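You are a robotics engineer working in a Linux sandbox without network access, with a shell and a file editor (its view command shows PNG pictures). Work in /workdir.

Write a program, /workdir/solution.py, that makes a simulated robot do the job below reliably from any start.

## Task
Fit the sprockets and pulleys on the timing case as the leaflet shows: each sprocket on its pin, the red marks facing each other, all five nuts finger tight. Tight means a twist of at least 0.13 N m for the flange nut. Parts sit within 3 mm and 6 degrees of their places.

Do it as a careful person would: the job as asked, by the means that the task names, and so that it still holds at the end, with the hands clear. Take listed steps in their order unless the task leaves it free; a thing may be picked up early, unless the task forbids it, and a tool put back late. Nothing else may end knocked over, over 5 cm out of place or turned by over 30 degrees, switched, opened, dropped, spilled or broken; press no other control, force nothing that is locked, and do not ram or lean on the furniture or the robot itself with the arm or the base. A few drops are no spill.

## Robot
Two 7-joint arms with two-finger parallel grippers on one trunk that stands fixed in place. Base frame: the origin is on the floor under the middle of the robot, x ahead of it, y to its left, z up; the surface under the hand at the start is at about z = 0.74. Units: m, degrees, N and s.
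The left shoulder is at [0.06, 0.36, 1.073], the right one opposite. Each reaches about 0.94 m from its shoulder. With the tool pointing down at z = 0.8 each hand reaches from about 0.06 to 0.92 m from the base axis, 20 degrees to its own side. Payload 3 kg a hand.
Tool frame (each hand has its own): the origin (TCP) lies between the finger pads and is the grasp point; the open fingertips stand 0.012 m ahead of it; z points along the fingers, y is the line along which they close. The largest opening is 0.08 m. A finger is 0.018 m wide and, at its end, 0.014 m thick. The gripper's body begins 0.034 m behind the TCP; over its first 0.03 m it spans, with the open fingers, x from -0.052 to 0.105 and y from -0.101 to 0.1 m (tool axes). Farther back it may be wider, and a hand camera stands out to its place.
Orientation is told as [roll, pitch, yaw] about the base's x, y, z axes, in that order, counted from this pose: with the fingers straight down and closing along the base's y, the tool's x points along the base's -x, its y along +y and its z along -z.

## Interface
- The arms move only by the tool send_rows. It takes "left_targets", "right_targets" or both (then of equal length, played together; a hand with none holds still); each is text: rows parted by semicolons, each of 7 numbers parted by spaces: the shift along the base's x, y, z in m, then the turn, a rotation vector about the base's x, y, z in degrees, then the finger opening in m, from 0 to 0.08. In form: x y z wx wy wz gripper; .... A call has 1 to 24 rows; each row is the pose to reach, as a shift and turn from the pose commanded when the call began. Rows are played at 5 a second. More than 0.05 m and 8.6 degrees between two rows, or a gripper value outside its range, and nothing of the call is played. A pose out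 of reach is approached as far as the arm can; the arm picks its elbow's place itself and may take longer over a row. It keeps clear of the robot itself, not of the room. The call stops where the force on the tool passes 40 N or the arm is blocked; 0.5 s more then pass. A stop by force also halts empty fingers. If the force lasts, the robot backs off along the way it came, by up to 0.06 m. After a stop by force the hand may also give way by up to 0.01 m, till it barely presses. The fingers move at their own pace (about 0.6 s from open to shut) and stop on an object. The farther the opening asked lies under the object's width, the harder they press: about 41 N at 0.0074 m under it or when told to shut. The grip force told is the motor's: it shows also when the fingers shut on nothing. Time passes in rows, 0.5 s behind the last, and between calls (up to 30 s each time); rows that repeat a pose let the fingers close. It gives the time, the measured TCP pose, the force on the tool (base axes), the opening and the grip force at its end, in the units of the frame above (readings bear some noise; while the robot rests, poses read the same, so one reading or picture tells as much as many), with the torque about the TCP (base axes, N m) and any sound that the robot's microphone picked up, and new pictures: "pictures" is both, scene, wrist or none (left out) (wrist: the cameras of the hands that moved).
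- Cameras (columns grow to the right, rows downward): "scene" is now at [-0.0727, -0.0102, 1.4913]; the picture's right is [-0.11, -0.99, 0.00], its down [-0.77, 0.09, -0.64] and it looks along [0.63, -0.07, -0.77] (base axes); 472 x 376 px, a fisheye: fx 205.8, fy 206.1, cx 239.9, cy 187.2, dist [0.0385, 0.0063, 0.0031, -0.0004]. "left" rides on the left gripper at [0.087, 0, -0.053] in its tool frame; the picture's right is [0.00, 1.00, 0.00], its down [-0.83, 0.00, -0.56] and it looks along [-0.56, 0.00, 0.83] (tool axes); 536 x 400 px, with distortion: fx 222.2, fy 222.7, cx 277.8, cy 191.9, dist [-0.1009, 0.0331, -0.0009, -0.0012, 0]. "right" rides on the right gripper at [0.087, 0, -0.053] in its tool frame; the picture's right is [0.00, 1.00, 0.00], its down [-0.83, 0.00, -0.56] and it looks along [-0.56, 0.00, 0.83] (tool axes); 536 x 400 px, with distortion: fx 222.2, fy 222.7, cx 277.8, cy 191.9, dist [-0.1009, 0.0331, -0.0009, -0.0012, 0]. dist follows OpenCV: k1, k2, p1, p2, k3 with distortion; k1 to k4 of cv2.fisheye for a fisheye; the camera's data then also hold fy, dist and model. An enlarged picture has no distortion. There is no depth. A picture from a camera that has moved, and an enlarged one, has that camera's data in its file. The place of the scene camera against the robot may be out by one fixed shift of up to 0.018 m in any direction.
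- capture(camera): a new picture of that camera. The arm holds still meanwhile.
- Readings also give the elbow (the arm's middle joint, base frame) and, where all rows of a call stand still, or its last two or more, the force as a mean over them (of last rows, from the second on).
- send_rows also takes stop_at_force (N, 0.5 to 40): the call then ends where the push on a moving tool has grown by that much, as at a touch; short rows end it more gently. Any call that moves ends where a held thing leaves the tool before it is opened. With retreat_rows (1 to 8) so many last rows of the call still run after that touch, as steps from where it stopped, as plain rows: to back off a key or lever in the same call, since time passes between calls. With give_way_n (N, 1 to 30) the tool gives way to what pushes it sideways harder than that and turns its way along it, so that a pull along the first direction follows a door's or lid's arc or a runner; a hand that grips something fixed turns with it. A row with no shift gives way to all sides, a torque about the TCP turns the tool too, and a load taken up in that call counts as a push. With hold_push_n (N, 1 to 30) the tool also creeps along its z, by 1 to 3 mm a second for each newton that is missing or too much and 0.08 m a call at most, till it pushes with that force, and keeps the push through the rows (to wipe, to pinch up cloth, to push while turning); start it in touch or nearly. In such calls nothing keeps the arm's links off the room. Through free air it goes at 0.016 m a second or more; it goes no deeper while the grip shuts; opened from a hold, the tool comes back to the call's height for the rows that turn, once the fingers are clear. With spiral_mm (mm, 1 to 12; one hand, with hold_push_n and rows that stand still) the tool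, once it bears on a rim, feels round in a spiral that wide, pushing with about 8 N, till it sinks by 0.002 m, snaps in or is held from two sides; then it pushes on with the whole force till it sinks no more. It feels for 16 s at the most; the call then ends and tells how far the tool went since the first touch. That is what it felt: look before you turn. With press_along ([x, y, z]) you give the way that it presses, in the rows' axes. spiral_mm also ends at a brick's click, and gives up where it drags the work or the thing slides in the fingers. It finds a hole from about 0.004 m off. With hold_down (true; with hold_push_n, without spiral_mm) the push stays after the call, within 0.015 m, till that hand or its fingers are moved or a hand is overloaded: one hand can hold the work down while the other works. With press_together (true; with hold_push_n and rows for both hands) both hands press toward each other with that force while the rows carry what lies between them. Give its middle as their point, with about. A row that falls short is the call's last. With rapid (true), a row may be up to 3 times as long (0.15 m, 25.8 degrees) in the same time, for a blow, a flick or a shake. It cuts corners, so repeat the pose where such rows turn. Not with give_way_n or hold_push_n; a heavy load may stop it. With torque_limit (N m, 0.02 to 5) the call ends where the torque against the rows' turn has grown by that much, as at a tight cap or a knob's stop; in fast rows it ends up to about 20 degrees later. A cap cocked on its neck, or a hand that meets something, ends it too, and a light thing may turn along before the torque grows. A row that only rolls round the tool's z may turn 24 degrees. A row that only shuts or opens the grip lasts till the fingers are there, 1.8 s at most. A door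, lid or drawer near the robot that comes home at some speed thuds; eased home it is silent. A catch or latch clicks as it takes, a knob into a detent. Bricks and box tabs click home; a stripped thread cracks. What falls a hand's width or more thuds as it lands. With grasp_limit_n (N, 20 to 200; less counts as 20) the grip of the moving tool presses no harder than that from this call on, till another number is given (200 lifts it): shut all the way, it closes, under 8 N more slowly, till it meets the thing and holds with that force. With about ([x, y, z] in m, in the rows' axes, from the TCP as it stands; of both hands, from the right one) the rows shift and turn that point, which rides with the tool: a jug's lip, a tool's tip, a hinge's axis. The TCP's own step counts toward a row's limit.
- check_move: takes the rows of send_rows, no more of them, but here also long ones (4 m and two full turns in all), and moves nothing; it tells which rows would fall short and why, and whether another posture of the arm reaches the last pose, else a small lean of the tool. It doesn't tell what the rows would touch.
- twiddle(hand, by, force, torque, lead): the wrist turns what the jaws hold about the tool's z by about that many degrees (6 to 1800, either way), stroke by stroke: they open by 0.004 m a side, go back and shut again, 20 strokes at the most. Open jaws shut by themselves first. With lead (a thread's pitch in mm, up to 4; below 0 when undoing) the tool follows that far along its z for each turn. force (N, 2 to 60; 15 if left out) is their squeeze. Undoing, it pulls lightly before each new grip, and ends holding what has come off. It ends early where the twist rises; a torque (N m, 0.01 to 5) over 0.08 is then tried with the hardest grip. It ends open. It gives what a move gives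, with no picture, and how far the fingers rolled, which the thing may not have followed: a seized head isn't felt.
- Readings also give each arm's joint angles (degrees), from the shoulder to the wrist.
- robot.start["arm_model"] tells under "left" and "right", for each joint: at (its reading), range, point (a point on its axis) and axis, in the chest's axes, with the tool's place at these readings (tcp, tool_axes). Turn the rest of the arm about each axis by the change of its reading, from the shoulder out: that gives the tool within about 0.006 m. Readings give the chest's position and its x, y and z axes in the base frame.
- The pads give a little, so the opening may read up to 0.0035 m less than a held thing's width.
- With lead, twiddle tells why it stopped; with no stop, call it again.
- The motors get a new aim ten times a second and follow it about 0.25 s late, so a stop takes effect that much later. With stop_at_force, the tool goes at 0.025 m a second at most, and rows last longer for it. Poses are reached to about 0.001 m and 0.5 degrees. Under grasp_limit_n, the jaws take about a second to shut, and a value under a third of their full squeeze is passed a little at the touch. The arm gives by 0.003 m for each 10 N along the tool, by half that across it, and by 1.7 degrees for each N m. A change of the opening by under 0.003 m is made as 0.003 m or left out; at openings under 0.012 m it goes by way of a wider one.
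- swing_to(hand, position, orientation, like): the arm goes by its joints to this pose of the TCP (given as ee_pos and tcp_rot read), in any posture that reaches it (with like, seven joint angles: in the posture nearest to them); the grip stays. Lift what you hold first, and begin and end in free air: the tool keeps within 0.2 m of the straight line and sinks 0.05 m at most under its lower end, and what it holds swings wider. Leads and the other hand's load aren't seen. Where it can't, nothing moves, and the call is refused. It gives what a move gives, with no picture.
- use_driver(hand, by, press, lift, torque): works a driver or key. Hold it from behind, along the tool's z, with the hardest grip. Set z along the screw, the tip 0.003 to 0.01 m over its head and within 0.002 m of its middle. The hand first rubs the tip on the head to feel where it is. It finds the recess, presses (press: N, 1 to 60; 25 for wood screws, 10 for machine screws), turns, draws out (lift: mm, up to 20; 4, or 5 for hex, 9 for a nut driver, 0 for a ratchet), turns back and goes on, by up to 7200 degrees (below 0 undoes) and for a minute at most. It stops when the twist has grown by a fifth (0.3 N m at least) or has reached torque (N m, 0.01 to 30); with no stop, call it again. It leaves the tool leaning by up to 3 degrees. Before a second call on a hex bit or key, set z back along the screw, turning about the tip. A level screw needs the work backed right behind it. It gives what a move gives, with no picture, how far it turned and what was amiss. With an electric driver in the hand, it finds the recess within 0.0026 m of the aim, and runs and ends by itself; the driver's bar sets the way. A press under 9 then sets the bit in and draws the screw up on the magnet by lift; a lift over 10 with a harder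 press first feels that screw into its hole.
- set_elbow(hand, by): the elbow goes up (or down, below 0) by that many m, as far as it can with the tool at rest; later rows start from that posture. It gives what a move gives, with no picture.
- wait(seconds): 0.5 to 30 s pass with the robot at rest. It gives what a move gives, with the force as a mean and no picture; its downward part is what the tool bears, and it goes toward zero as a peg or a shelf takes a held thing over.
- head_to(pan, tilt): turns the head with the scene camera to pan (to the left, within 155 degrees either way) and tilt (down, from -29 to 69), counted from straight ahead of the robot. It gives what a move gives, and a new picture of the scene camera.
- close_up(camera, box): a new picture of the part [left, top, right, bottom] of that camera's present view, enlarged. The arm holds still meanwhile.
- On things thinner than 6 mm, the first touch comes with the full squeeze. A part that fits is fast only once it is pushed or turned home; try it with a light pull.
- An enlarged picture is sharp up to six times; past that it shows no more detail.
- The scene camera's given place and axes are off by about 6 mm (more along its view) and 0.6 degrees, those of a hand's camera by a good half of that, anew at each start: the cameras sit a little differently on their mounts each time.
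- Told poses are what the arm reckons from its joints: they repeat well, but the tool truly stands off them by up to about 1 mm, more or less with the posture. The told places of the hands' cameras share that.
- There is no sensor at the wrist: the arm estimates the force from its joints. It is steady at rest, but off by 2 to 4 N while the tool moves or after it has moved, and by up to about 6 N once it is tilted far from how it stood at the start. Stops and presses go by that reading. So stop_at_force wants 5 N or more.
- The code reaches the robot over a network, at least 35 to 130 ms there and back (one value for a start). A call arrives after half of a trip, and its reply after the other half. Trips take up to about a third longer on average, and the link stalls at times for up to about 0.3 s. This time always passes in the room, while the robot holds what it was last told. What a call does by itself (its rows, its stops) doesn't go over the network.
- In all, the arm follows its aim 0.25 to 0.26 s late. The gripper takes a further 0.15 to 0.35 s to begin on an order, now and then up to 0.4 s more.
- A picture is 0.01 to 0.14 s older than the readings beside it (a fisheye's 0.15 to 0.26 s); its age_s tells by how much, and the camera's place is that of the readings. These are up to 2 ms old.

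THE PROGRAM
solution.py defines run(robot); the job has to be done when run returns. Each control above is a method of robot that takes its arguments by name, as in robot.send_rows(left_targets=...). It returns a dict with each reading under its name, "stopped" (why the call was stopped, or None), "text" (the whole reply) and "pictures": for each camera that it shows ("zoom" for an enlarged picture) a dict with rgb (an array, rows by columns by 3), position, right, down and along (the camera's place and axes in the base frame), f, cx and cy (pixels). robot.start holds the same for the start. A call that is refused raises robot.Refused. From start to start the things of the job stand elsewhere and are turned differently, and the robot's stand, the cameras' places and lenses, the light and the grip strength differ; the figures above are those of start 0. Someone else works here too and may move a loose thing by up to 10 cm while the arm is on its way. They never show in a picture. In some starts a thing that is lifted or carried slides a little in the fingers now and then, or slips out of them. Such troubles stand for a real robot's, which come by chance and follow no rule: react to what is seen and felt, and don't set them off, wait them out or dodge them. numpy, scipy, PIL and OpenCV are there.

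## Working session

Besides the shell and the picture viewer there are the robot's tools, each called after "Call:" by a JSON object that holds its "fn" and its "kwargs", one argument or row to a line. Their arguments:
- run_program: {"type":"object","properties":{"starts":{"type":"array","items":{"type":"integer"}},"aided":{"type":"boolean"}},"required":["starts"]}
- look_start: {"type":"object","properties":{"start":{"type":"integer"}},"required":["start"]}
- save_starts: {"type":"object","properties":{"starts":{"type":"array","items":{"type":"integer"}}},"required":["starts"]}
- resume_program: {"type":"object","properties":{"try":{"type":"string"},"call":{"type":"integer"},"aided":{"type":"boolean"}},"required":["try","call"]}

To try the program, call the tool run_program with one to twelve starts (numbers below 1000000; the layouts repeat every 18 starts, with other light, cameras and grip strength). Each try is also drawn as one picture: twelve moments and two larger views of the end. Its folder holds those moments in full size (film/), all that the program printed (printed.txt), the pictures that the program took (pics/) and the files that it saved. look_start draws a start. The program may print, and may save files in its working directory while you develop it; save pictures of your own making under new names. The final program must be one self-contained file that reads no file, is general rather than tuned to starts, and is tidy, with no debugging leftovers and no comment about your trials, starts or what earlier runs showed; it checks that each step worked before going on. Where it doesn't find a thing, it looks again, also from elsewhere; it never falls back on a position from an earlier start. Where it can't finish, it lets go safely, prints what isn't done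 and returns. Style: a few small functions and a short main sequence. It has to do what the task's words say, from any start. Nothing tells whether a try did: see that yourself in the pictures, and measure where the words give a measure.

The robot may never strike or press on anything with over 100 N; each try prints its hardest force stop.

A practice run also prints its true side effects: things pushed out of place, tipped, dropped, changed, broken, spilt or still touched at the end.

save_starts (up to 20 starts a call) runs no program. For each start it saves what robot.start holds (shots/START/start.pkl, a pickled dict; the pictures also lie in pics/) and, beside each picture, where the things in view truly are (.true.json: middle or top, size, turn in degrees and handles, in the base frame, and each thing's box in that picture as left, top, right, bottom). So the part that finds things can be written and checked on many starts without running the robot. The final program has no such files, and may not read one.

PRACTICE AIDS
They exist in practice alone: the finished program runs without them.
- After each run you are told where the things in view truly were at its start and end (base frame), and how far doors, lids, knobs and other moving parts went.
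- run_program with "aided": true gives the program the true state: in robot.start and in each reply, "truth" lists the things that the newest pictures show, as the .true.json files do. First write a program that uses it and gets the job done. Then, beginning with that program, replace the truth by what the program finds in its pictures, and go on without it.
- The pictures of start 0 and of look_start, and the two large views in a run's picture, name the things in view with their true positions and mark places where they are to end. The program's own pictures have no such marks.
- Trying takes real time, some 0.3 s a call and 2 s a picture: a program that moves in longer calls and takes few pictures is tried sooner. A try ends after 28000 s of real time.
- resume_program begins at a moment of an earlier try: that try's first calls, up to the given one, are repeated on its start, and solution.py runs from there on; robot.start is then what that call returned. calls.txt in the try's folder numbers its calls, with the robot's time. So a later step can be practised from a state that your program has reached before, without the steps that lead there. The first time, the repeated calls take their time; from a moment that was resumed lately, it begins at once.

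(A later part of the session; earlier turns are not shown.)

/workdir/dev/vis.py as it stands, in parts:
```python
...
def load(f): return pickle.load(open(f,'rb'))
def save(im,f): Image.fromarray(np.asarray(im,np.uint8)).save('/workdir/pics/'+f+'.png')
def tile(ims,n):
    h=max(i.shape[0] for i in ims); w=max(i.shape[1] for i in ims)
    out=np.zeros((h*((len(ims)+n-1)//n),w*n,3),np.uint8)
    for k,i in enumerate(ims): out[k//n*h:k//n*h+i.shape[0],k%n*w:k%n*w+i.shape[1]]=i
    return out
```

View /workdir/pics/t1.png

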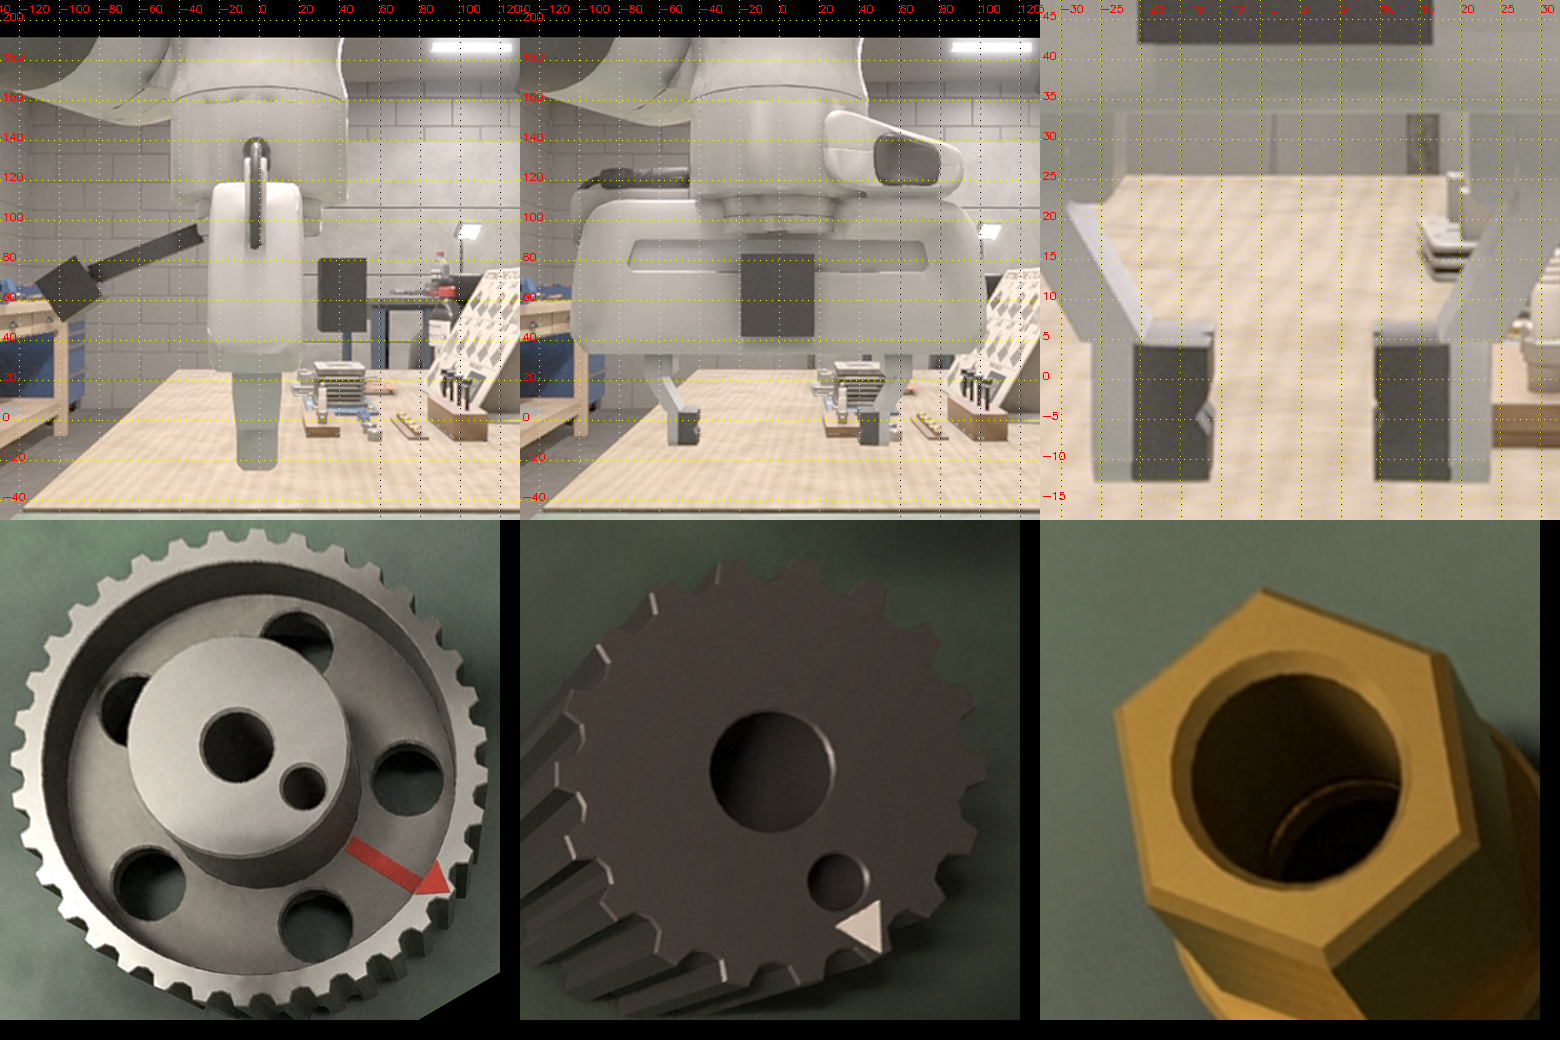

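```bash
cd /workdir; cat > dev/base1.py <<'E'
import numpy as np, pickle, time
from PIL import Image
from scipy.spatial.transform import Rotation as Rot
np.set_printoptions(precision=2,suppress=True,linewidth=200)
R0=np.diag([-1.,1,-1])
def rpy(r,p,y): return Rot.from_euler('xyz',[r,p,y],degrees=True).as_matrix()@R0
CAMP=np.array([0.087,0,-0.053]); CAMR=np.array([[0,1,0],[-0.827,0,-0.562],[-0.562,0,0.827]])
class Arm:
    def __init__(s,robot,side):
        s.r=robot; s.side=side; s.take(robot.start); s.g=80
    def take(s,r):
        s.last=r; s.p=np.array(r[s.side+'_ee_pos'])*1e3; s.R=rpy(*r[s.side+'_tcp_rot']); s.f=np.array(r[s.side+'_force']); return r
    def rows(s,d,w=(0,0,0),g=None,n=1,hold=0,**kw):
        s.g=s.g if g is None else g; d=np.array(d)/1e3; w=np.array(w,float)
        rows=';'.join(' '.join('%.5f'%v for v in [*(d*min(1,i/n)),*(w*min(1,i/n)),s.g/1e3]) for i in range(1,n+hold+1))
        r=s.take(s.r.send_rows(**{s.side+'_targets':rows},**kw))
        if r['stopped']: print('STOP',r['stopped'])
        return r
    def go(s,p=None,R=None,g=None,step=40,hold=0,**kw):
        p=s.p if p is None else np.array(p,float); R=s.R if R is None else R
        while True:
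            d=p-s.p; w=Rot.from_matrix(R@s.R.T).as_rotvec(degrees=True)
            n=max(1,int(np.ceil(max(np.linalg.norm(d)/step,np.linalg.norm(w)/8)))); m=min(n,22)
            r=s.rows(d*m/n,w*m/n,g,m,hold,**kw)
            if m==n or r['stopped']: return r
    def fine(s,p,R=None,g=None,n=3):
        R=s.R if R is None else R
        for i in range(n):
            s.go(p,R,g); print('   err',s.p-p,Rot.from_matrix(R@s.R.T).as_rotvec(degrees=True))
            if np.abs(s.p-p).max()<0.16: break
    def say(s,t,full=False):
        r=s.last; print(t,'t',r['clock'],s.p,r[s.side+'_tcp_rot'],'F',s.f,'T',r[s.side+'_torque'],'open',r[s.side+'_opening'],r[s.side+'_grasp_force'],[l for l in r['text'].split('\n') if not any(l.startswith(k) for k in ('clock','left_','right_','chest','head pan','left joints','right joints'))])
    def zoom(a,P,rad,name):
        d=CAMR@(a.R.T@(np.asarray(P)-a.p)/1e3-CAMP); x,y=d[:2]/d[2]; r2=x*x+y*y; k=1-0.1009*r2+0.0331*r2*r2
        u,v=x*k*222.2+277.8,y*k*222.7+191.9; h=max(rad/1e3/d[2]*222,34)
        box=[int(max(0,u-h*1.34)),int(max(0,v-h)),int(min(536,u+h*1.34)),int(min(400,v+h))]
        r=a.r.close_up(camera=a.side,box=box); p=r['pictures']['zoom']; p['tcp']=a.p/1e3; p['R']=a.R; p['side']=a.side
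        pickle.dump(p,open(name+'.pkl','wb')); return p
E
cat dev/base1.py > solution.py; cat >> solution.py <<'E'
def run(robot):
    t0=time.time()
    L=Arm(robot,'left'); R=Arm(robot,'right')
    B=np.array([653.05,12.45,0]); up=lambda z:np.array([0,0,z]); Y0=rpy(0,0,0)
    L.go(B+up(880),Y0,0); L.fine(B+up(835),Y0); L.say('above')
    L.rows([0,0,-15],n=8,stop_at_force=6); L.say('touch'); L.take(robot.wait(seconds=0.5)); L.say('touch')
    L.go(B+up(880))
    P=np.array([671.3-2,191.9,0])
    L.go(P+up(860),Y0,30); L.fine(P+up(790),Y0); L.fine(P+up(740+16+12),Y0)
    L.rows([0,0,0],g=0,hold=3,grasp_limit_n=40); L.say('grip')
    L.go(P+up(860)); L.say('lift'); L.zoom(L.p+up(-12),25,'pinheld')
    H=B+[14,0,0]
    L.go(H+up(860),Y0); L.fine(H+up(768+28+4),Y0); L.zoom(L.p+up(-22),25,'pinover')
    for i in range(9):
        r=L.rows([0,0,-2.],n=2,stop_at_force=10); L.say('ins')
        if r['stopped']: break
    L.rows([0,0,0],g=25,hold=2); L.say('open')
    L.go(H+up(870)); L.go(B+up(870),rpy(0,0,-60)); L.zoom(B+up(785),40,'pinin')
    print('real',time.time()-t0)
    C=np.array([530.6,129.2,0]); 
    L.go(C+up(870),rpy(0,0,-60),75); L.fine(C+up(800)); L.fine(C+up(740+15+12),rpy(0,0,-60))
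    L.rows([0,0,0],g=0,hold=3,grasp_limit_n=200); L.say('grip')
    L.go(C+up(860)); L.say('lift'); L.zoom(L.p+up(-5),60,'camheld')
    Y=rpy(0,0,-60+121.94)
    L.go(B+up(860),Y); L.fine(B+up(813+27+4),Y)
    for i in range(15):
        r=L.rows([0,0,-4.],n=2,stop_at_force=10); L.say('ins')
        if r['stopped']: break
    L.rows([0,0,0],g=60,hold=2); L.say('open')
    L.go(B+up(870)); L.zoom(B+up(795),60,'camin')
    W=np.array([718.4,338.0,0])
    L.go(W+up(860),rpy(0,0,90),55); L.fine(W+up(790)); L.fine(W+up(740+14+12-2),rpy(0,0,90))
    L.rows([0,0,0],g=0,hold=3); L.say('grip')
    L.go(W+up(860)); L.say('lift'); L.zoom(L.p+up(-10),30,'washheld')
    Y=rpy(0,0,0)
    L.go(B+up(860),Y); L.fine(B+up(813+10+4),Y)
    for i in range(10):
        r=L.rows([0,0,-2.],n=2,stop_at_force=10); L.say('ins')
        if r['stopped']: break
    L.rows([0,0,0],g=50,hold=2); L.say('open')
    L.go(B+up(870)); L.zoom(B+up(795),60,'washin')
    L.go([450,400,1000])
    N=np.array([648.6,-433.8,0]); Y=rpy(0,0,10)
    R.go(N+up(860),Y,35); R.fine(N+up(790)); R.fine(N+up(740+3.5+12),Y)
    R.rows([0,0,0],g=0,hold=3,grasp_limit_n=40); R.say('grip')
    R.go(N+up(860)); R.say('lift'); R.zoom(R.p+up(-10),20,'nutheld')
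    Y=rpy(0,0,0)
    R.go(B+up(860),Y); R.fine(B+up(813+15.5+4),Y)
    for i in range(10):
        r=R.rows([0,0,-1.],n=1,stop_at_force=6); R.say('ins')
        if r['stopped']: break
    R.zoom(R.p+up(-10),20,'nuton')
    print('real',time.time()-t0)
E
```

```text
(no output)
```

Call:
{"fn": "run_program", "kwargs": {
  "starts": [0]
}}

```text
start 0: the program ran to its end; ended at 119 s after 117 calls; force stops 2, the hardest at 41 N; side effects: tg nut1 is still touched; picture: runs/009_start0/film.png
truly, at the start (base frame, m): drive pin middle [0.781, 0.14, 0.752], turned 49.0 degrees; cam sprocket middle [0.53, 0.13, 0.755], turned -122.0 degrees; sprocket washer middle [0.718, 0.338, 0.756], turned -86.0 degrees; drive pin middle [0.671, 0.192, 0.752], turned -4.0 degrees; cam sprocket middle [0.846, 0.302, 0.755], turned 172.0 degrees; sprocket washer middle [0.722, 0.283, 0.756], turned -86.0 degrees; crank sprocket middle [0.7, -0.605, 0.753], turned -149.0 degrees; belt guide middle [0.936, -0.398, 0.756], turned -80.0 degrees; idler pulley middle [0.565, -0.293, 0.753], turned 177.0 degrees; tensioner pulley middle [0.812, -0.184, 0.753], turned -157.0 degrees; flange nut middle [0.746, -0.351, 0.746], turned 149.0 degrees; flange nut middle [0.649, -0.434, 0.746], turned -80.0 degrees; flange nut middle [0.765, -0.528, 0.746], turned -156.0 degrees; flange nut middle [0.843, -0.382, 0.746], turned 30.0 degrees; flange nut middle [0.637, -0.347, 0.746], turned -135.0 degrees; pin rack middle [0.65, 0.295, 0.748], turned -90.0 degrees
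truly, at the end (base frame, m): drive pin middle [0.781, 0.14, 0.752], turned 49.0 degrees; cam sprocket middle [0.653, 0.013, 0.783], turned 0.0 degrees; sprocket washer middle [0.653, 0.013, 0.8], turned -176.0 degrees; drive pin middle [0.669, 0.013, 0.768], turned -9.0 degrees; cam sprocket middle [0.846, 0.302, 0.755], turned 172.0 degrees; sprocket washer middle [0.722, 0.282, 0.756], turned -86.0 degrees; belt guide middle [0.936, -0.398, 0.756], turned -80.0 degrees; idler pulley middle [0.565, -0.293, 0.753], turned 177.0 degrees; tensioner pulley middle [0.812, -0.184, 0.753], turned -157.0 degrees; flange nut middle [0.746, -0.351, 0.746], turned 149.0 degrees; flange nut middle [0.653, 0.013, 0.818], turned -90.0 degrees; flange nut middle [0.765, -0.528, 0.746], turned -156.0 degrees; flange nut middle [0.843, -0.382, 0.746], turned 30.0 degrees; flange nut middle [0.637, -0.347, 0.746], turned -135.0 degrees; pin rack middle [0.649, 0.295, 0.748], turned -89.0 degrees; washer rest middle [0.72, 0.31, 0.747], turned -86.0 degrees
at 41 N']
ins t 90.9 [653.4  12.3 810.5] [0.1, 0.0, 0.0] F [ 3.7 -0.8  6.2] T [0.03, 0.37, 0.27] open 0.0347 40.8 ['stops so far: 2, the hardest at 41 N']
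open t 92.9 [653.3  12.4 810.5] [0.0, 0.0, 0.0] F [ 3.1 -1.2  0.5] T [0.14, 0.36, 0.24] open 0.0496 0.1 ['stops so far: 2, the hardest at 41 N']
   err [-0.4  0.1 -0.1] [-0.02  0.1   0.1 ]
   err [ 0.4 -0.1 -0.5] [-0.02  0.1   0.1 ]
   err [-0.5  0.   0.9] [0.06 0.21 0.1 ]
   err [-0.3 -0.2 -1.3] [-0.08 -0.12 -0.4 ]
   err [ 0.9 -0.2  0.2] [-0.1  -0.02  0.1 ]
   err [-0.1 -0.1  0.2] [-0.1  -0.02  0.1 ]
grip t 105.3 [ 648.6 -433.8  755.7] [-0.4, 0.2, 9.9] F [-1.6  0.1  0.9] T [0.06, -0.19, -0.02] open 0.0163 41.1 ['stops so far: 2, the hardest at 41 N']
lift t 106.5 [ 647.4 -433.8  859.5] [-0.4, 0.3, 9.9] F [-0.5 -0.3  0.1] T [-0.02, -0.25, 0.01] open 0.0163 41.1 ['stops so far: 2, the hardest at 41 N']
   err [ 0.65 -0.25  0.3 ] [-0.3 -0.  -0.2]
   err [-0.65  0.05  0.2 ] [ 0.3 -0.1  0.3]
   err [ 0.25  0.75 -0.3 ] [-0.3 -0.  -0.2]
ins t 112.6 [653.1  13.2 831.1] [0.2, 0.0, 0.2] F [-0.8  1.3  0.3] T [0.01, -0.14, 0.02] open 0.0163 40.6 ['stops so far: 2, the hardest at 41 N']
ins t 113.3 [653.2  13.2 830.1] [0.2, 0.0, 0.2] F [-0.4  1.6  1.4] T [0.01, -0.1, 0.06] open 0.0163 40.9 ['stops so far: 2, the hardest at 41 N']
ins t 114.1 [653.   12.9 829.1] [0.2, 0.1, 0.2] F [-0.7  1.1  0.1] T [-0.06, -0.08, 0.11] open 0.0163 41.0 ['stops so far: 2, the hardest at 41 N']
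ins t 114.8 [652.8  12.7 827.5] [0.2, 0.1, 0.2] F [-0.7  0.8  1.2] T [-0.04, -0.08, 0.12] open 0.0163 41.0 ['stops so far: 2, the hardest at 41 N']
ins t 115.6 [652.8  12.7 827.5] [0.2, 0.0, 0.2] F [-0.9  0.9  3.4] T [-0.05, -0.08, 0.13] open 0.0163 40.9 ['stops so far: 2, the hardest at 41 N']
ins t 116.3 [652.8  12.7 827.5] [0.2, 0.0, 0.2] F [-0.4  1.1  4. ] T [-0.02, -0.09, 0.13] open 0.0163 41.1 ['stops so far: 2, the hardest at 41 N']
ins t 117.1 [652.8  12.7 827.5] [0.2, 0.0, 0.2] F [-1.2  0.7  6.2] T [-0.05, -0.06, 0.13] open 0.0163 40.8 ['stops so far: 2, the hardest at 41 N']
ins t 117.8 [652.8  12.7 827.5] [0.2, 0.0, 0.2] F [-1.9  0.2  8.1] T [-0.06, -0.05, 0.13] open 0.0163 41.4 ['stops so far: 2, the hardest at 41 N']
ins t 118.5 [652.8  12.7 827.5] [0.2, 0.0, 0.2] F [-2.9 -0.3  9.8] T [-0.07, -0.05, 0.12] open 0.0163 41.6 ['stops so far: 2, the hardest at 41 N']
ins t 119.3 [652.8  12.7 827.5] [0.2, 0.0, 0.2] F [-3.6 -0.9 11.6] T [-0.07, -0.03, 0.12] open 0.0163 40.5 ['stops so far: 2, the hardest at 41 N']
real 139.91339111328125
```

```bash
cd /workdir; head -c 9000 runs/009_start0/printed.txt | cut -c1-230; cd dev; python3 - <<'E'
from vis import *
D='../runs/009_start0/'
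save(tile([load(D+n+'.pkl')['rgb'][::-1,::-1] for n in 'pinheld pinover pinin camheld camin washheld washin nutheld nuton'.split()],3),'t1')
E
```

```text
   err [0.45 0.55 0.2 ] [ 0.1  0.2 -0.1]
   err [ 0.05 -0.55 -1.3 ] [ 0.1  0.2 -0.1]
   err [0.05 0.05 0.6 ] [-0.4  0.3  0.4]
above t 4.4 [653.1  12.5 835.6] [0.4, -0.3, -0.4] F [ 1.2 -0.8  1.5] T [-0.01, 0.19, 0.1] open 0.0 31.2 []
STOP stopped in row 8 (left hand): the force on the tool changed by as much as was asked; the commanded pose now lies on the row's line, as far along as the tool got
touch t 6.6 [652.7  12.2 825.6] [0.4, -0.2, -0.4] F [ 0.2 -1.   1.5] T [0.01, 0.07, 0.36] open 0.0 31.6 ["stopped in row 8 (left hand): the force on the tool changed by as much as was asked; the commanded pose now lies on the row'
touch t 7.7 [652.8  12.2 825.5] [0.4, -0.2, -0.4] F [ 0.2 -1.   1.8] T [0.01, 0.07, 0.35] open 0.0 31.7 []
   err [ 0.5  1.1 -0.1] [-0.1 -0.1  0. ]
   err [-0.1 -0.  -0.2] [0. 0. 0.]
   err [-0.1  0.1 -0.3] [ 0.   0.  -0.1]
   err [ 0.2 -0.2  0.9] [ 0.   0.  -0.1]
   err [-0.4 -1.  -0.9] [ 0.   0.  -0.1]
   err [-0.1  0.7  0.3] [ 0.   0.  -0.1]
grip t 16.6 [669.2 192.6 768.4] [0.0, 0.0, 0.1] F [ 0.5 -2.3 -0.6] T [0.25, 0.12, 0.1] open 0.0068 41.0 []
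lift t 17.7 [669.3 192.5 859.9] [0.0, 0.1, 0.0] F [-0.9 -1.  -1.3] T [0.05, 0.01, 0.11] open 0.0068 41.1 []
   err [ 0.95  0.15 -0.2 ] [ 0.1 -0.1  0.1]
   err [ 0.85  0.05 -0.4 ] [0.  0.1 0.2]
   err [ 0.85  0.15 -0.4 ] [0.  0.2 0.1]
ins t 22.9 [667.9  12.5 799.6] [0.0, -0.2, -0.1] F [6.1 1.8 3.2] T [-0.01, 0.15, 0.26] open 0.0068 41.0 []
ins t 23.8 [667.9  12.7 798.2] [0.0, -0.1, -0.1] F [5.6 1.8 3.4] T [-0.02, 0.09, 0.25] open 0.0068 40.7 []
ins t 24.8 [668.   12.8 795.8] [0.0, -0.1, -0.1] F [5.4 1.  2.2] T [0.04, 0.13, 0.27] open 0.0068 40.5 []
ins t 25.7 [668.1  12.7 795. ] [0.0, -0.1, -0.1] F [3.9 2.3 4.6] T [0.01, 0.11, 0.25] open 0.0068 41.1 []
ins t 26.7 [668.1  12.7 794.9] [-0.1, -0.1, -0.1] F [3.  3.1 7.2] T [0.01, 0.16, 0.24] open 0.0068 41.2 []
ins t 27.7 [668.1  12.7 794.9] [-0.1, -0.1, -0.1] F [ 1.3  4.1 10.9] T [0.02, 0.19, 0.22] open 0.0068 41.2 []
ins t 28.6 [668.2  12.6 794.8] [-0.1, -0.2, -0.1] F [-0.5  5.2 14.5] T [0.02, 0.16, 0.23] open 0.0068 41.0 []
ins t 29.6 [667.8  12.7 790.8] [-0.1, 0.0, 0.4] F [ 6.6 -0.3  4.5] T [0.0, 0.52, 0.22] open 0.0068 41.0 []
STOP stopped in row 1 (left hand): the force on the tool changed by as much as was asked; the commanded pose now lies on the row's line, as far along as the tool got
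ins t 30.3 [667.9  12.9 786.3] [0.0, 0.3, 0.4] F [ 3.7  0.8 -0.9] T [0.11, -0.01, 0.21] open 0.0068 40.8 ["stopped in row 1 (left hand): the force on the tool changed by as much as was asked; the commanded pose now lies on the row
open t 31.9 [665.8  11.8 786.5] [0.0, 0.3, 0.4] F [ 0.7 -0.7 -1.1] T [0.18, 0.13, 0.18] open 0.0248 0.0 []
real 37.164879322052
   err [ 0.4 -1.   0.7] [-0.12 -0.19 -0.1 ]
   err [ 0.6  1.2 -0.3] [ 0.46 -0.2  -0.1 ]
   err [-0.9 -0.3 -0.6] [ 0.02  0.36 -0.  ]
STOP stopped in row 1 (left hand): the force on the tool passed its limit at 40 N (the readings are from after the stop); the commanded pose is now the measured one
   err [-0.2 -1.   7.5] [-0.21 -0.24 -0.1 ]
   err [-0.  -0.8  7.4] [ 0.14 -0.04  0.  ]
STOP stopped in row 1 (left hand): the force on the tool passed its limit at 41 N (the readings are from after the stop); the commanded pose is now the measured one
   err [ 1.3 -1.   7.4] [ 0.14 -0.04  0.  ]
grip t 44.2 [531.2 128.2 773.9] [0.2, -0.1, -59.9] F [0.8 0.  1.6] T [-0.16, 0.54, 0.11] open 0.0456 40.5 ['stops so far: 2, the hardest at 41 N']
lift t 45.4 [530.9 129.9 859. ] [0.0, 0.0, -59.9] F [ 2.5  0.5 -3.7] T [-0.04, 0.33, 0.16] open 0.0456 40.1 ['stops so far: 2, the hardest at 41 N']
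   err [-0.25 -0.45 -0.1 ] [ 0.09  0.18 -0.16]
   err [-0.15  0.55 -0.1 ] [ 0.08 -0.27 -0.16]
   err [ 0.35 -0.25  0.3 ] [-0.31  0.05  0.14]
ins t 52.3 [653.   12.  840.7] [0.1, -0.2, 61.8] F [ 0.9 -1.3 -1.9] T [0.04, 0.17, 0.31] open 0.0456 41.3 ['stops so far: 2, the hardest at 41 N']
ins t 53.3 [653.2  12.1 836.6] [0.1, -0.2, 61.8] F [-1.4 -0.5 -2.6] T [-0.04, -0.01, 0.34] open 0.0456 41.4 ['stops so far: 2, the hardest at 41 N']
ins t 54.2 [653.  12. 832.] [0.1, -0.2, 61.8] F [-1.3 -1.  -2.2] T [0.04, 0.02, 0.38] open 0.0456 41.1 ['stops so far: 2, the hardest at 41 N']
ins t 55.2 [653.7  12.3 828.5] [0.1, -0.3, 61.8] F [ 0.4  0.4 -1.1] T [-0.01, 0.08, 0.38] open 0.0456 41.0 ['stops so far: 2, the hardest at 41 N']
ins t 56.1 [653.8  13.1 827.9] [0.3, -0.5, 61.8] F [-1.   3.6  5.3] T [0.14, 0.3, 0.38] open 0.0456 40.7 ['stops so far: 2, the hardest at 41 N']
ins t 57.1 [653.4  13.1 820. ] [0.2, -0.4, 61.8] F [ 1.9  2.  -2.1] T [-0.01, 0.27, 0.39] open 0.0456 41.0 ['stops so far: 2, the hardest at 41 N']
ins t 58.0 [653.7  13.1 816.4] [0.1, -0.4, 61.8] F [ 0.8  2.5 -0.8] T [0.03, 0.21, 0.35] open 0.0456 41.5 ['stops so far: 2, the hardest at 41 N']
ins t 59.0 [653.7  13.1 812.1] [0.1, -0.4, 61.8] F [ 0.4  1.9 -1.1] T [0.15, 0.23, 0.34] open 0.0456 41.2 ['stops so far: 2, the hardest at 41 N']
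ins t 59.9 [653.7  13.2 808.5] [0.1, -0.3, 61.8] F [0.5 1.3 0.1] T [0.15, 0.31, 0.31] open 0.0456 41.6 ['stops so far: 2, the hardest at 41 N']
ins t 60.9 [653.7  13.3 804.2] [0.1, -0.3, 61.8] F [1.4 1.9 0. ] T [0.17, 0.32, 0.33] open 0.0456 40.8 ['stops so far: 2, the hardest at 41 N']
ins t 61.8 [654.   13.5 802.3] [0.1, -0.2, 61.7] F [0.5 2.7 2.4] T [0.17, 0.4, 0.3] open 0.0456 41.1 ['stops so far: 2, the hardest at 41 N']
STOP stopped in row 2 (left hand): the force on the tool changed by as much as was asked; the commanded pose now lies on the row's line, as far along as the tool got
ins t 63.1 [653.9  13.5 802.1] [0.1, -0.2, 61.8] F [0.2 2.3 0.2] T [0.12, 0.3, 0.28] open 0.0456 41.4 ['stops so far: 2, the hardest at 41 N', "stopped in row 2 (left hand): the force on the tool changed by as much as was asked; t
open t 65.1 [654.   13.5 802.7] [0.1, -0.4, 61.7] F [ 0.5 -0.9  1.9] T [0.21, 0.13, 0.22] open 0.0595 0.0 ['stops so far: 2, the hardest at 41 N']
   err [ 0.2  0.9 -0.2] [-0.   0.1 -0.1]
   err [ 0.  -0.2  0. ] [ 0.   0.  -0.1]
   err [-0.1 -0.4 -0.1] [-0.   0.   0.4]
   err [0.4 0.  0.2] [ 0.  -0.1 -0.2]
   err [0.1 0.  0.2] [ 0.  -0.1 -0.2]
   err [-1.1 -0.1 -0.4] [0.  0.3 0.2]
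grip t 75.0 [717.9 337.9 763.5] [-0.3, 0.0, 89.8] F [ 0.7 -1.7 -1.6] T [0.1, 0.19, 0.13] open 0.0347 40.7 ['stops so far: 2, the hardest at 41 N']
lift t 76.2 [717.8 338.5 859.5] [-0.2, 0.0, 89.8] F [ 1.8 -1.3 -0.8] T [0.07, 0.28, 0.22] open 0.0347 41.3 ['stops so far: 2, the hardest at 41 N']
   err [-0.15 -0.65  1.2 ] [-0.3 -0.2  0. ]
   err [-0.05  0.55 -1.2 ] [0.3 0.2 0. ]
   err [ 0.05 -0.25  0.  ] [-0.3 -0.2  0. ]
ins t 82.5 [653.   12.2 825.2] [0.3, 0.2, 0.0] F [ 1.8  0.4 -0.6] T [-0.07, 0.32, 0.17] open 0.0347 40.7 ['stops so far: 2, the hardest at 41 N']
ins t 83.4 [653.1  12.2 823.4] [0.3, 0.2, 0.0] F [1.6 0.4 0.6] T [-0.06, 0.28, 0.21] open 0.0347 41.1 ['stops so far: 2, the hardest at 41 N']
ins t 84.3 [653.1  12.4 820.5] [0.3, 0.3, 0.0] F [1.  0.2 0.7] T [-0.03, 0.18, 0.28] open 0.0347 40.7 ['stops so far: 2, the hardest at 41 N']
ins t 85.3 [653.   12.6 819.6] [0.3, 0.2, 0.0] F [ 2.4 -0.9 -0.3] T [0.07, 0.32, 0.26] open 0.0347 41.2 ['stops so far: 2, the hardest at 41 N']
ins t 86.2 [653.1  12.5 816.9] [0.3, 0.2, 0.0] F [ 2.7 -0.5 -0.5] T [0.02, 0.37, 0.29] open 0.0347 40.9 ['stops so far: 2, the hardest at 41 N']
ins t 87.2 [653.2  12.3 815.4] [0.3, 0.2, 0.0] F [ 3.6 -0.7  0. ] T [0.03, 0.49, 0.33] open 0.0347 40.8 ['stops so far: 2, the hardest at 41 N']
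ins t 88.1 [653.2  12.4 812.8] [0.3, 0.2, 0.0] F [ 3.5 -1.2  0.3] T [0.14, 0.46, 0.32] open 0.0347 40.7 ['stops so far: 2, the hardest at 41 N']
ins t 89.1 [653.4  12.3 811.3] [0.3, 0.2, 0.0] F [ 2.9 -1.6  0. ] T [0.16, 0.38, 0.31] open 0.0347 40.7 ['stops so far: 2, the hardest at 41 N']
ins t 90.0 [653.6  12.3 810.6] [0.2, 0.2, 0.0] F [ 3.3 -1.3  2.4] T [0.1, 0.41, 0.25] open 0.0347 41.6 ['stops so far: 2, the hardest at 41 N']
ins t 90.9 [653.4  12.3 810.5] [0.1, 0.0, 0.0] F [ 3.7 -0.8  6.2] T [0.03, 0.37, 0.27] open 0.0347 40.8 ['stops so far: 2, the hardest at 41 N']
open t 92.9 [653.3  12.4 810.5] [0.0, 0.0, 0.0] F [ 3.1 -1.2  0.5] T [0.14, 0.36, 0.24] open 0.0496 0.1 ['stops so far: 2, the hardest at 41 N']
   err [-0.4  0.1 -0.1] [-0.02  0.1   0.1 ]
   err [ 0.4 -0.1 -0.5] [-0.02  0.1   0.1 ]
   err [-0.5  0.   0.9] [0.06 0.21 0.1 ]
   err [-0.3 -0.2 -1.3] [-0.08 -0.12 -0.4 ]
   err [ 0.9 -0.2  0.2] [-0.1  -0.02  0.1 ]
   err [-0.1 -0.1  0.2] [-0.1  -0.02  0.1 ]
grip t 105.3 [ 648.6 -433.8  755.7] [-0.4, 0.2, 9.9] F [-1.6  0.1  0.9] T [0.06, -0.19, -0.02] open 0.0163 41.1 ['stops so far: 2, the hardest at 41 N']
lift t 106.5 [ 647.4 -433.8  859.5] [-0.4, 0.3, 9.9] F [-0.5 -0.3  0.1] T [-0.02, -0.25, 0.01] open 0.0163 41.1 ['stops so far: 2, the hardest at 41 N']
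   err [ 0.65 -0.25  0.3 ] [-0.3 -0.  -0.2]
   err [-0.65  0.05  0.2 ] [ 0.3 -0.1  0.3]
   err [ 0.25  0.75 -0.3 ] [-0.3 -0.  -0.2]
ins t 112.6 
```

View /workdir/pics/t1.png

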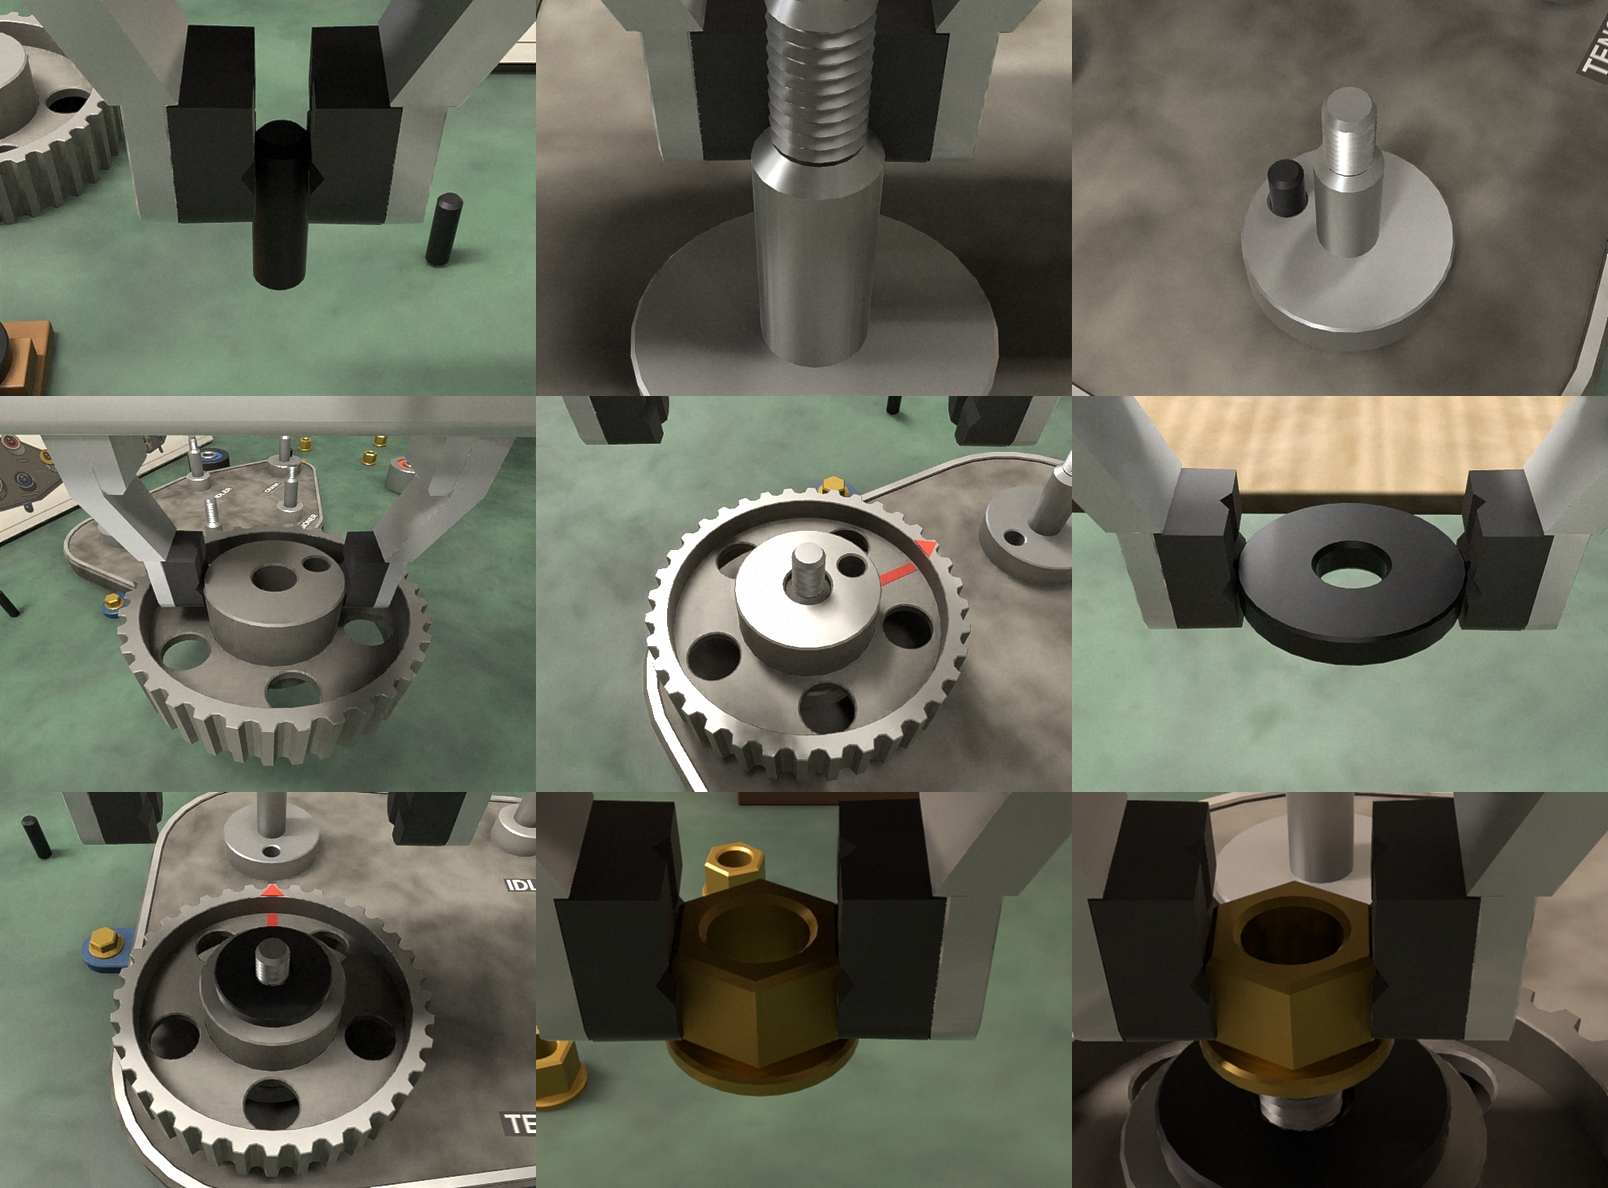

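```bash
cd /workdir; tail -18 runs/009_start0/calls.txt; cat dev/base1.py > solution.py; cat >> solution.py <<'E'
def run(robot):
    t0=time.time()
    L=Arm(robot,'left'); R=Arm(robot,'right'); R.g=0
    R.say('start')
    for i in range(5):
        r=R.take(robot.twiddle(hand='right',by=720,lead=1.5,torque=0.2)); R.say('tw'); print(R.last['right_joint angles'],time.time()-t0)
        R.zoom([653,12,810],20,'tw%d'%i)
        if r['stopped']: print(r['stopped']); break
    R.g=30
    R.go(R.p+[0,0,60]); R.zoom([653,12,810],20,'done')
    # settling study
    p0=R.p.copy(); Y=R.R.copy()
    def show(t): print(t,R.p-p0,R.last['right_tcp_rot'],R.f,R.last['right_joint angles'])
    for i in range(3):
        R.take(robot.wait(seconds=0.5)); show('wait')
    for i in range(2):
        R.rows([0,0,0]); show('zero')
    for i in range(8):
        R.rows([0.2,0,0]); show('x+.2')
    for i in range(8):
        R.rows([-0.2,0,0]); show('x-.2')
    for i in range(6):
        R.rows([0,0.2,0]); show('y+.2')
    for i in range(6):
        R.rows([0,-0.2,0]); show('y-.2')
    for k in range(3):
        R.rows([0,0,30]); show('up');R.take(robot.wait(seconds=1)); show('wait')
        R.rows([0,0,-30],n=1+4*k); show('down');R.take(robot.wait(seconds=1)); show('wait');R.take(robot.wait(seconds=3)); show('wait')
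E
```

```text
100 105.3 s send_rows
101 106.5 s send_rows
102 106.5 s close_up
103 109.5 s send_rows
104 110.4 s send_rows
105 111.1 s send_rows
106 111.9 s send_rows
107 112.6 s send_rows
108 113.3 s send_rows
109 114.1 s send_rows
110 114.8 s send_rows
111 115.6 s send_rows
112 116.3 s send_rows
113 117.1 s send_rows
114 117.8 s send_rows
115 118.5 s send_rows
116 119.3 s send_rows
117 119.3 s close_up
```

Call:
{"fn": "resume_program", "kwargs": {
  "try": "009_start0",
  "call": 112
}}

```text
start 0: the program ran to its end; ended at 331 s after 58 calls; force stops 2, the hardest at 41 N; side effects: none; picture: runs/010_start0/film.png
truly, at the start (base frame, m): drive pin middle [0.781, 0.14, 0.752], turned 49.0 degrees; cam sprocket middle [0.53, 0.13, 0.755], turned -122.0 degrees; sprocket washer middle [0.718, 0.338, 0.756], turned -86.0 degrees; drive pin middle [0.671, 0.192, 0.752], turned -4.0 degrees; cam sprocket middle [0.846, 0.302, 0.755], turned 172.0 degrees; sprocket washer middle [0.722, 0.283, 0.756], turned -86.0 degrees; crank sprocket middle [0.7, -0.605, 0.753], turned -149.0 degrees; belt guide middle [0.936, -0.398, 0.756], turned -80.0 degrees; idler pulley middle [0.565, -0.293, 0.753], turned 177.0 degrees; tensioner pulley middle [0.812, -0.184, 0.753], turned -157.0 degrees; flange nut middle [0.746, -0.351, 0.746], turned 149.0 degrees; flange nut middle [0.649, -0.434, 0.746], turned -80.0 degrees; flange nut middle [0.765, -0.528, 0.746], turned -156.0 degrees; flange nut middle [0.843, -0.382, 0.746], turned 30.0 degrees; flange nut middle [0.637, -0.347, 0.746], turned -135.0 degrees; pin rack middle [0.65, 0.295, 0.748], turned -90.0 degrees
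truly, at the end (base frame, m): drive pin middle [0.781, 0.14, 0.752], turned 49.0 degrees; cam sprocket middle [0.653, 0.013, 0.783], turned 0.0 degrees; sprocket washer middle [0.653, 0.013, 0.8], turned -176.0 degrees; drive pin middle [0.669, 0.013, 0.768], turned -9.0 degrees; cam sprocket middle [0.846, 0.302, 0.755], turned 172.0 degrees; sprocket washer middle [0.722, 0.282, 0.756], turned -86.0 degrees; crank sprocket middle [0.7, -0.605, 0.753], turned -149.0 degrees; belt guide middle [0.936, -0.398, 0.756], turned -80.0 degrees; idler pulley middle [0.565, -0.293, 0.753], turned 177.0 degrees; tensioner pulley middle [0.812, -0.184, 0.753], turned -157.0 degrees; flange nut middle [0.746, -0.351, 0.746], turned 149.0 degrees; flange nut middle [0.653, 0.013, 0.809], turned -101.0 degrees; flange nut middle [0.765, -0.528, 0.746], turned -156.0 degrees; flange nut middle [0.843, -0.382, 0.746], turned 30.0 degrees; flange nut middle [0.637, -0.347, 0.746], turned -135.0 degrees; pin rack middle [0.649, 0.295, 0.748], turned -89.0 degrees
, 41.3]
y+.2 [ 0.1 -0.1  0. ] [0.8, 1.3, -9.7] [-0.9 -0.6  1.3] [30.2, 39.4, 2.0, 89.8, 0.3, 51.2, 41.3]
y+.2 [ 0.1 -0.1  0. ] [0.8, 1.3, -9.7] [-1.2 -0.8  1.1] [30.2, 39.4, 2.0, 89.8, 0.3, 51.2, 41.3]
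y+.2 [ 0.1  0.9 -0.1] [0.8, 1.3, -9.7] [-1.4 -0.6  0.5] [30.3, 39.5, 2.0, 89.6, 0.2, 51.3, 41.4]
y+.2 [0.2 0.8 0. ] [0.8, 1.3, -9.7] [-1.5 -0.7  0.6] [30.3, 39.5, 2.0, 89.6, 0.3, 51.3, 41.4]
y+.2 [0.2 0.8 0. ] [0.8, 1.3, -9.7] [-1.6 -0.8  0.4] [30.3, 39.5, 2.0, 89.6, 0.3, 51.3, 41.4]
y-.2 [0.2 0.8 0. ] [0.8, 1.3, -9.7] [-1.4 -0.7  0.5] [30.3, 39.5, 2.0, 89.6, 0.3, 51.3, 41.4]
y-.2 [ 0.2  0.8 -0.1] [0.8, 1.3, -9.7] [-1.5 -0.6  0.6] [30.3, 39.5, 2.0, 89.6, 0.3, 51.3, 41.4]
y-.2 [0.2 0.8 0. ] [0.8, 1.3, -9.7] [-1.8 -0.6  0.4] [30.3, 39.5, 2.0, 89.6, 0.3, 51.3, 41.4]
y-.2 [-0.1 -0.3  0. ] [0.8, 1.3, -9.7] [-1.7 -0.7  0.5] [30.2, 39.4, 2.0, 89.8, 0.3, 51.2, 41.3]
y-.2 [-0.2  0.4 -0.4] [0.8, 1.3, -9.7] [-1.8 -1.2  1.1] [30.3, 39.5, 2.0, 89.8, 0.3, 51.2, 41.4]
y-.2 [-0.2  0.3 -0.3] [0.8, 1.3, -9.7] [-1.7 -1.1  1. ] [30.3, 39.5, 2.0, 89.8, 0.3, 51.2, 41.4]
up [ 0.  -0.1 29.7] [0.8, 1.3, -9.8] [-1.  1. -1.] [30.2, 36.8, 2.0, 89.4, 0.3, 54.2, 41.4]
wait [ 0.  -0.1 29.8] [0.8, 1.3, -9.7] [-1.8  1.3 -0.4] [30.2, 36.9, 2.0, 89.4, 0.3, 54.2, 41.4]
down [ 0.  -0.2  1. ] [0.8, 1.3, -9.7] [-0.4  1.2  1.9] [30.2, 39.4, 2.0, 89.8, 0.2, 51.3, 41.4]
wait [-0.2  0.   0.1] [0.8, 1.3, -9.7] [-0.2  1.7  0.8] [30.2, 39.4, 2.0, 89.9, 0.2, 51.2, 41.4]
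wait [-0.2  0.   0.1] [0.8, 1.3, -9.7] [-0.1  1.6  0.8] [30.2, 39.4, 2.0, 89.9, 0.2, 51.2, 41.4]
up [-0.2 -0.6 29.1] [0.8, 1.3, -9.7] [-0.3  1.1  1.4] [30.1, 36.8, 2.1, 89.6, 0.3, 54.1, 41.4]
wait [-0.4 -0.1 30.2] [0.8, 1.3, -9.7] [-0.5  0.1  0.6] [30.1, 36.8, 2.1, 89.5, 0.3, 54.2, 41.4]
down [ 0.  -0.3 -0.8] [0.8, 1.3, -9.7] [-2.7  1.8  2.5] [30.2, 39.5, 2.0, 89.8, 0.2, 51.2, 41.4]
wait [ 0.1 -0.2 -0.4] [0.8, 1.3, -9.7] [-2.7  1.4  2.3] [30.2, 39.4, 2.0, 89.8, 0.2, 51.2, 41.4]
wait [ 0.1 -0.2 -0.4] [0.8, 1.3, -9.7] [-2.5  1.7  2.2] [30.2, 39.4, 2.0, 89.8, 0.2, 51.2, 41.4]
up [-0.1 -0.6 29.2] [0.8, 1.3, -9.7] [-0.7  1.1  0.7] [30.1, 36.8, 2.1, 89.6, 0.2, 54.1, 41.4]
wait [ 0.  -0.4 29.6] [0.8, 1.3, -9.7] [-1.4  0.2  1.4] [30.1, 36.9, 2.1, 89.5, 0.2, 54.2, 41.4]
down [0.2 0.  0.1] [0.8, 1.3, -9.7] [-1.3  0.   3.2] [30.1, 39.4, 2.1, 89.8, 0.2, 51.3, 41.4]
wait [0.2 0.  0.4] [0.8, 1.3, -9.7] [-0.9 -0.5  3.5] [30.1, 39.4, 2.1, 89.8, 0.2, 51.3, 41.4]
wait [0.2 0.  0.4] [0.8, 1.3, -9.7] [-1.2 -0.2  3.3] [30.1, 39.4, 2.1, 89.8, 0.2, 51.3, 41.4]
```

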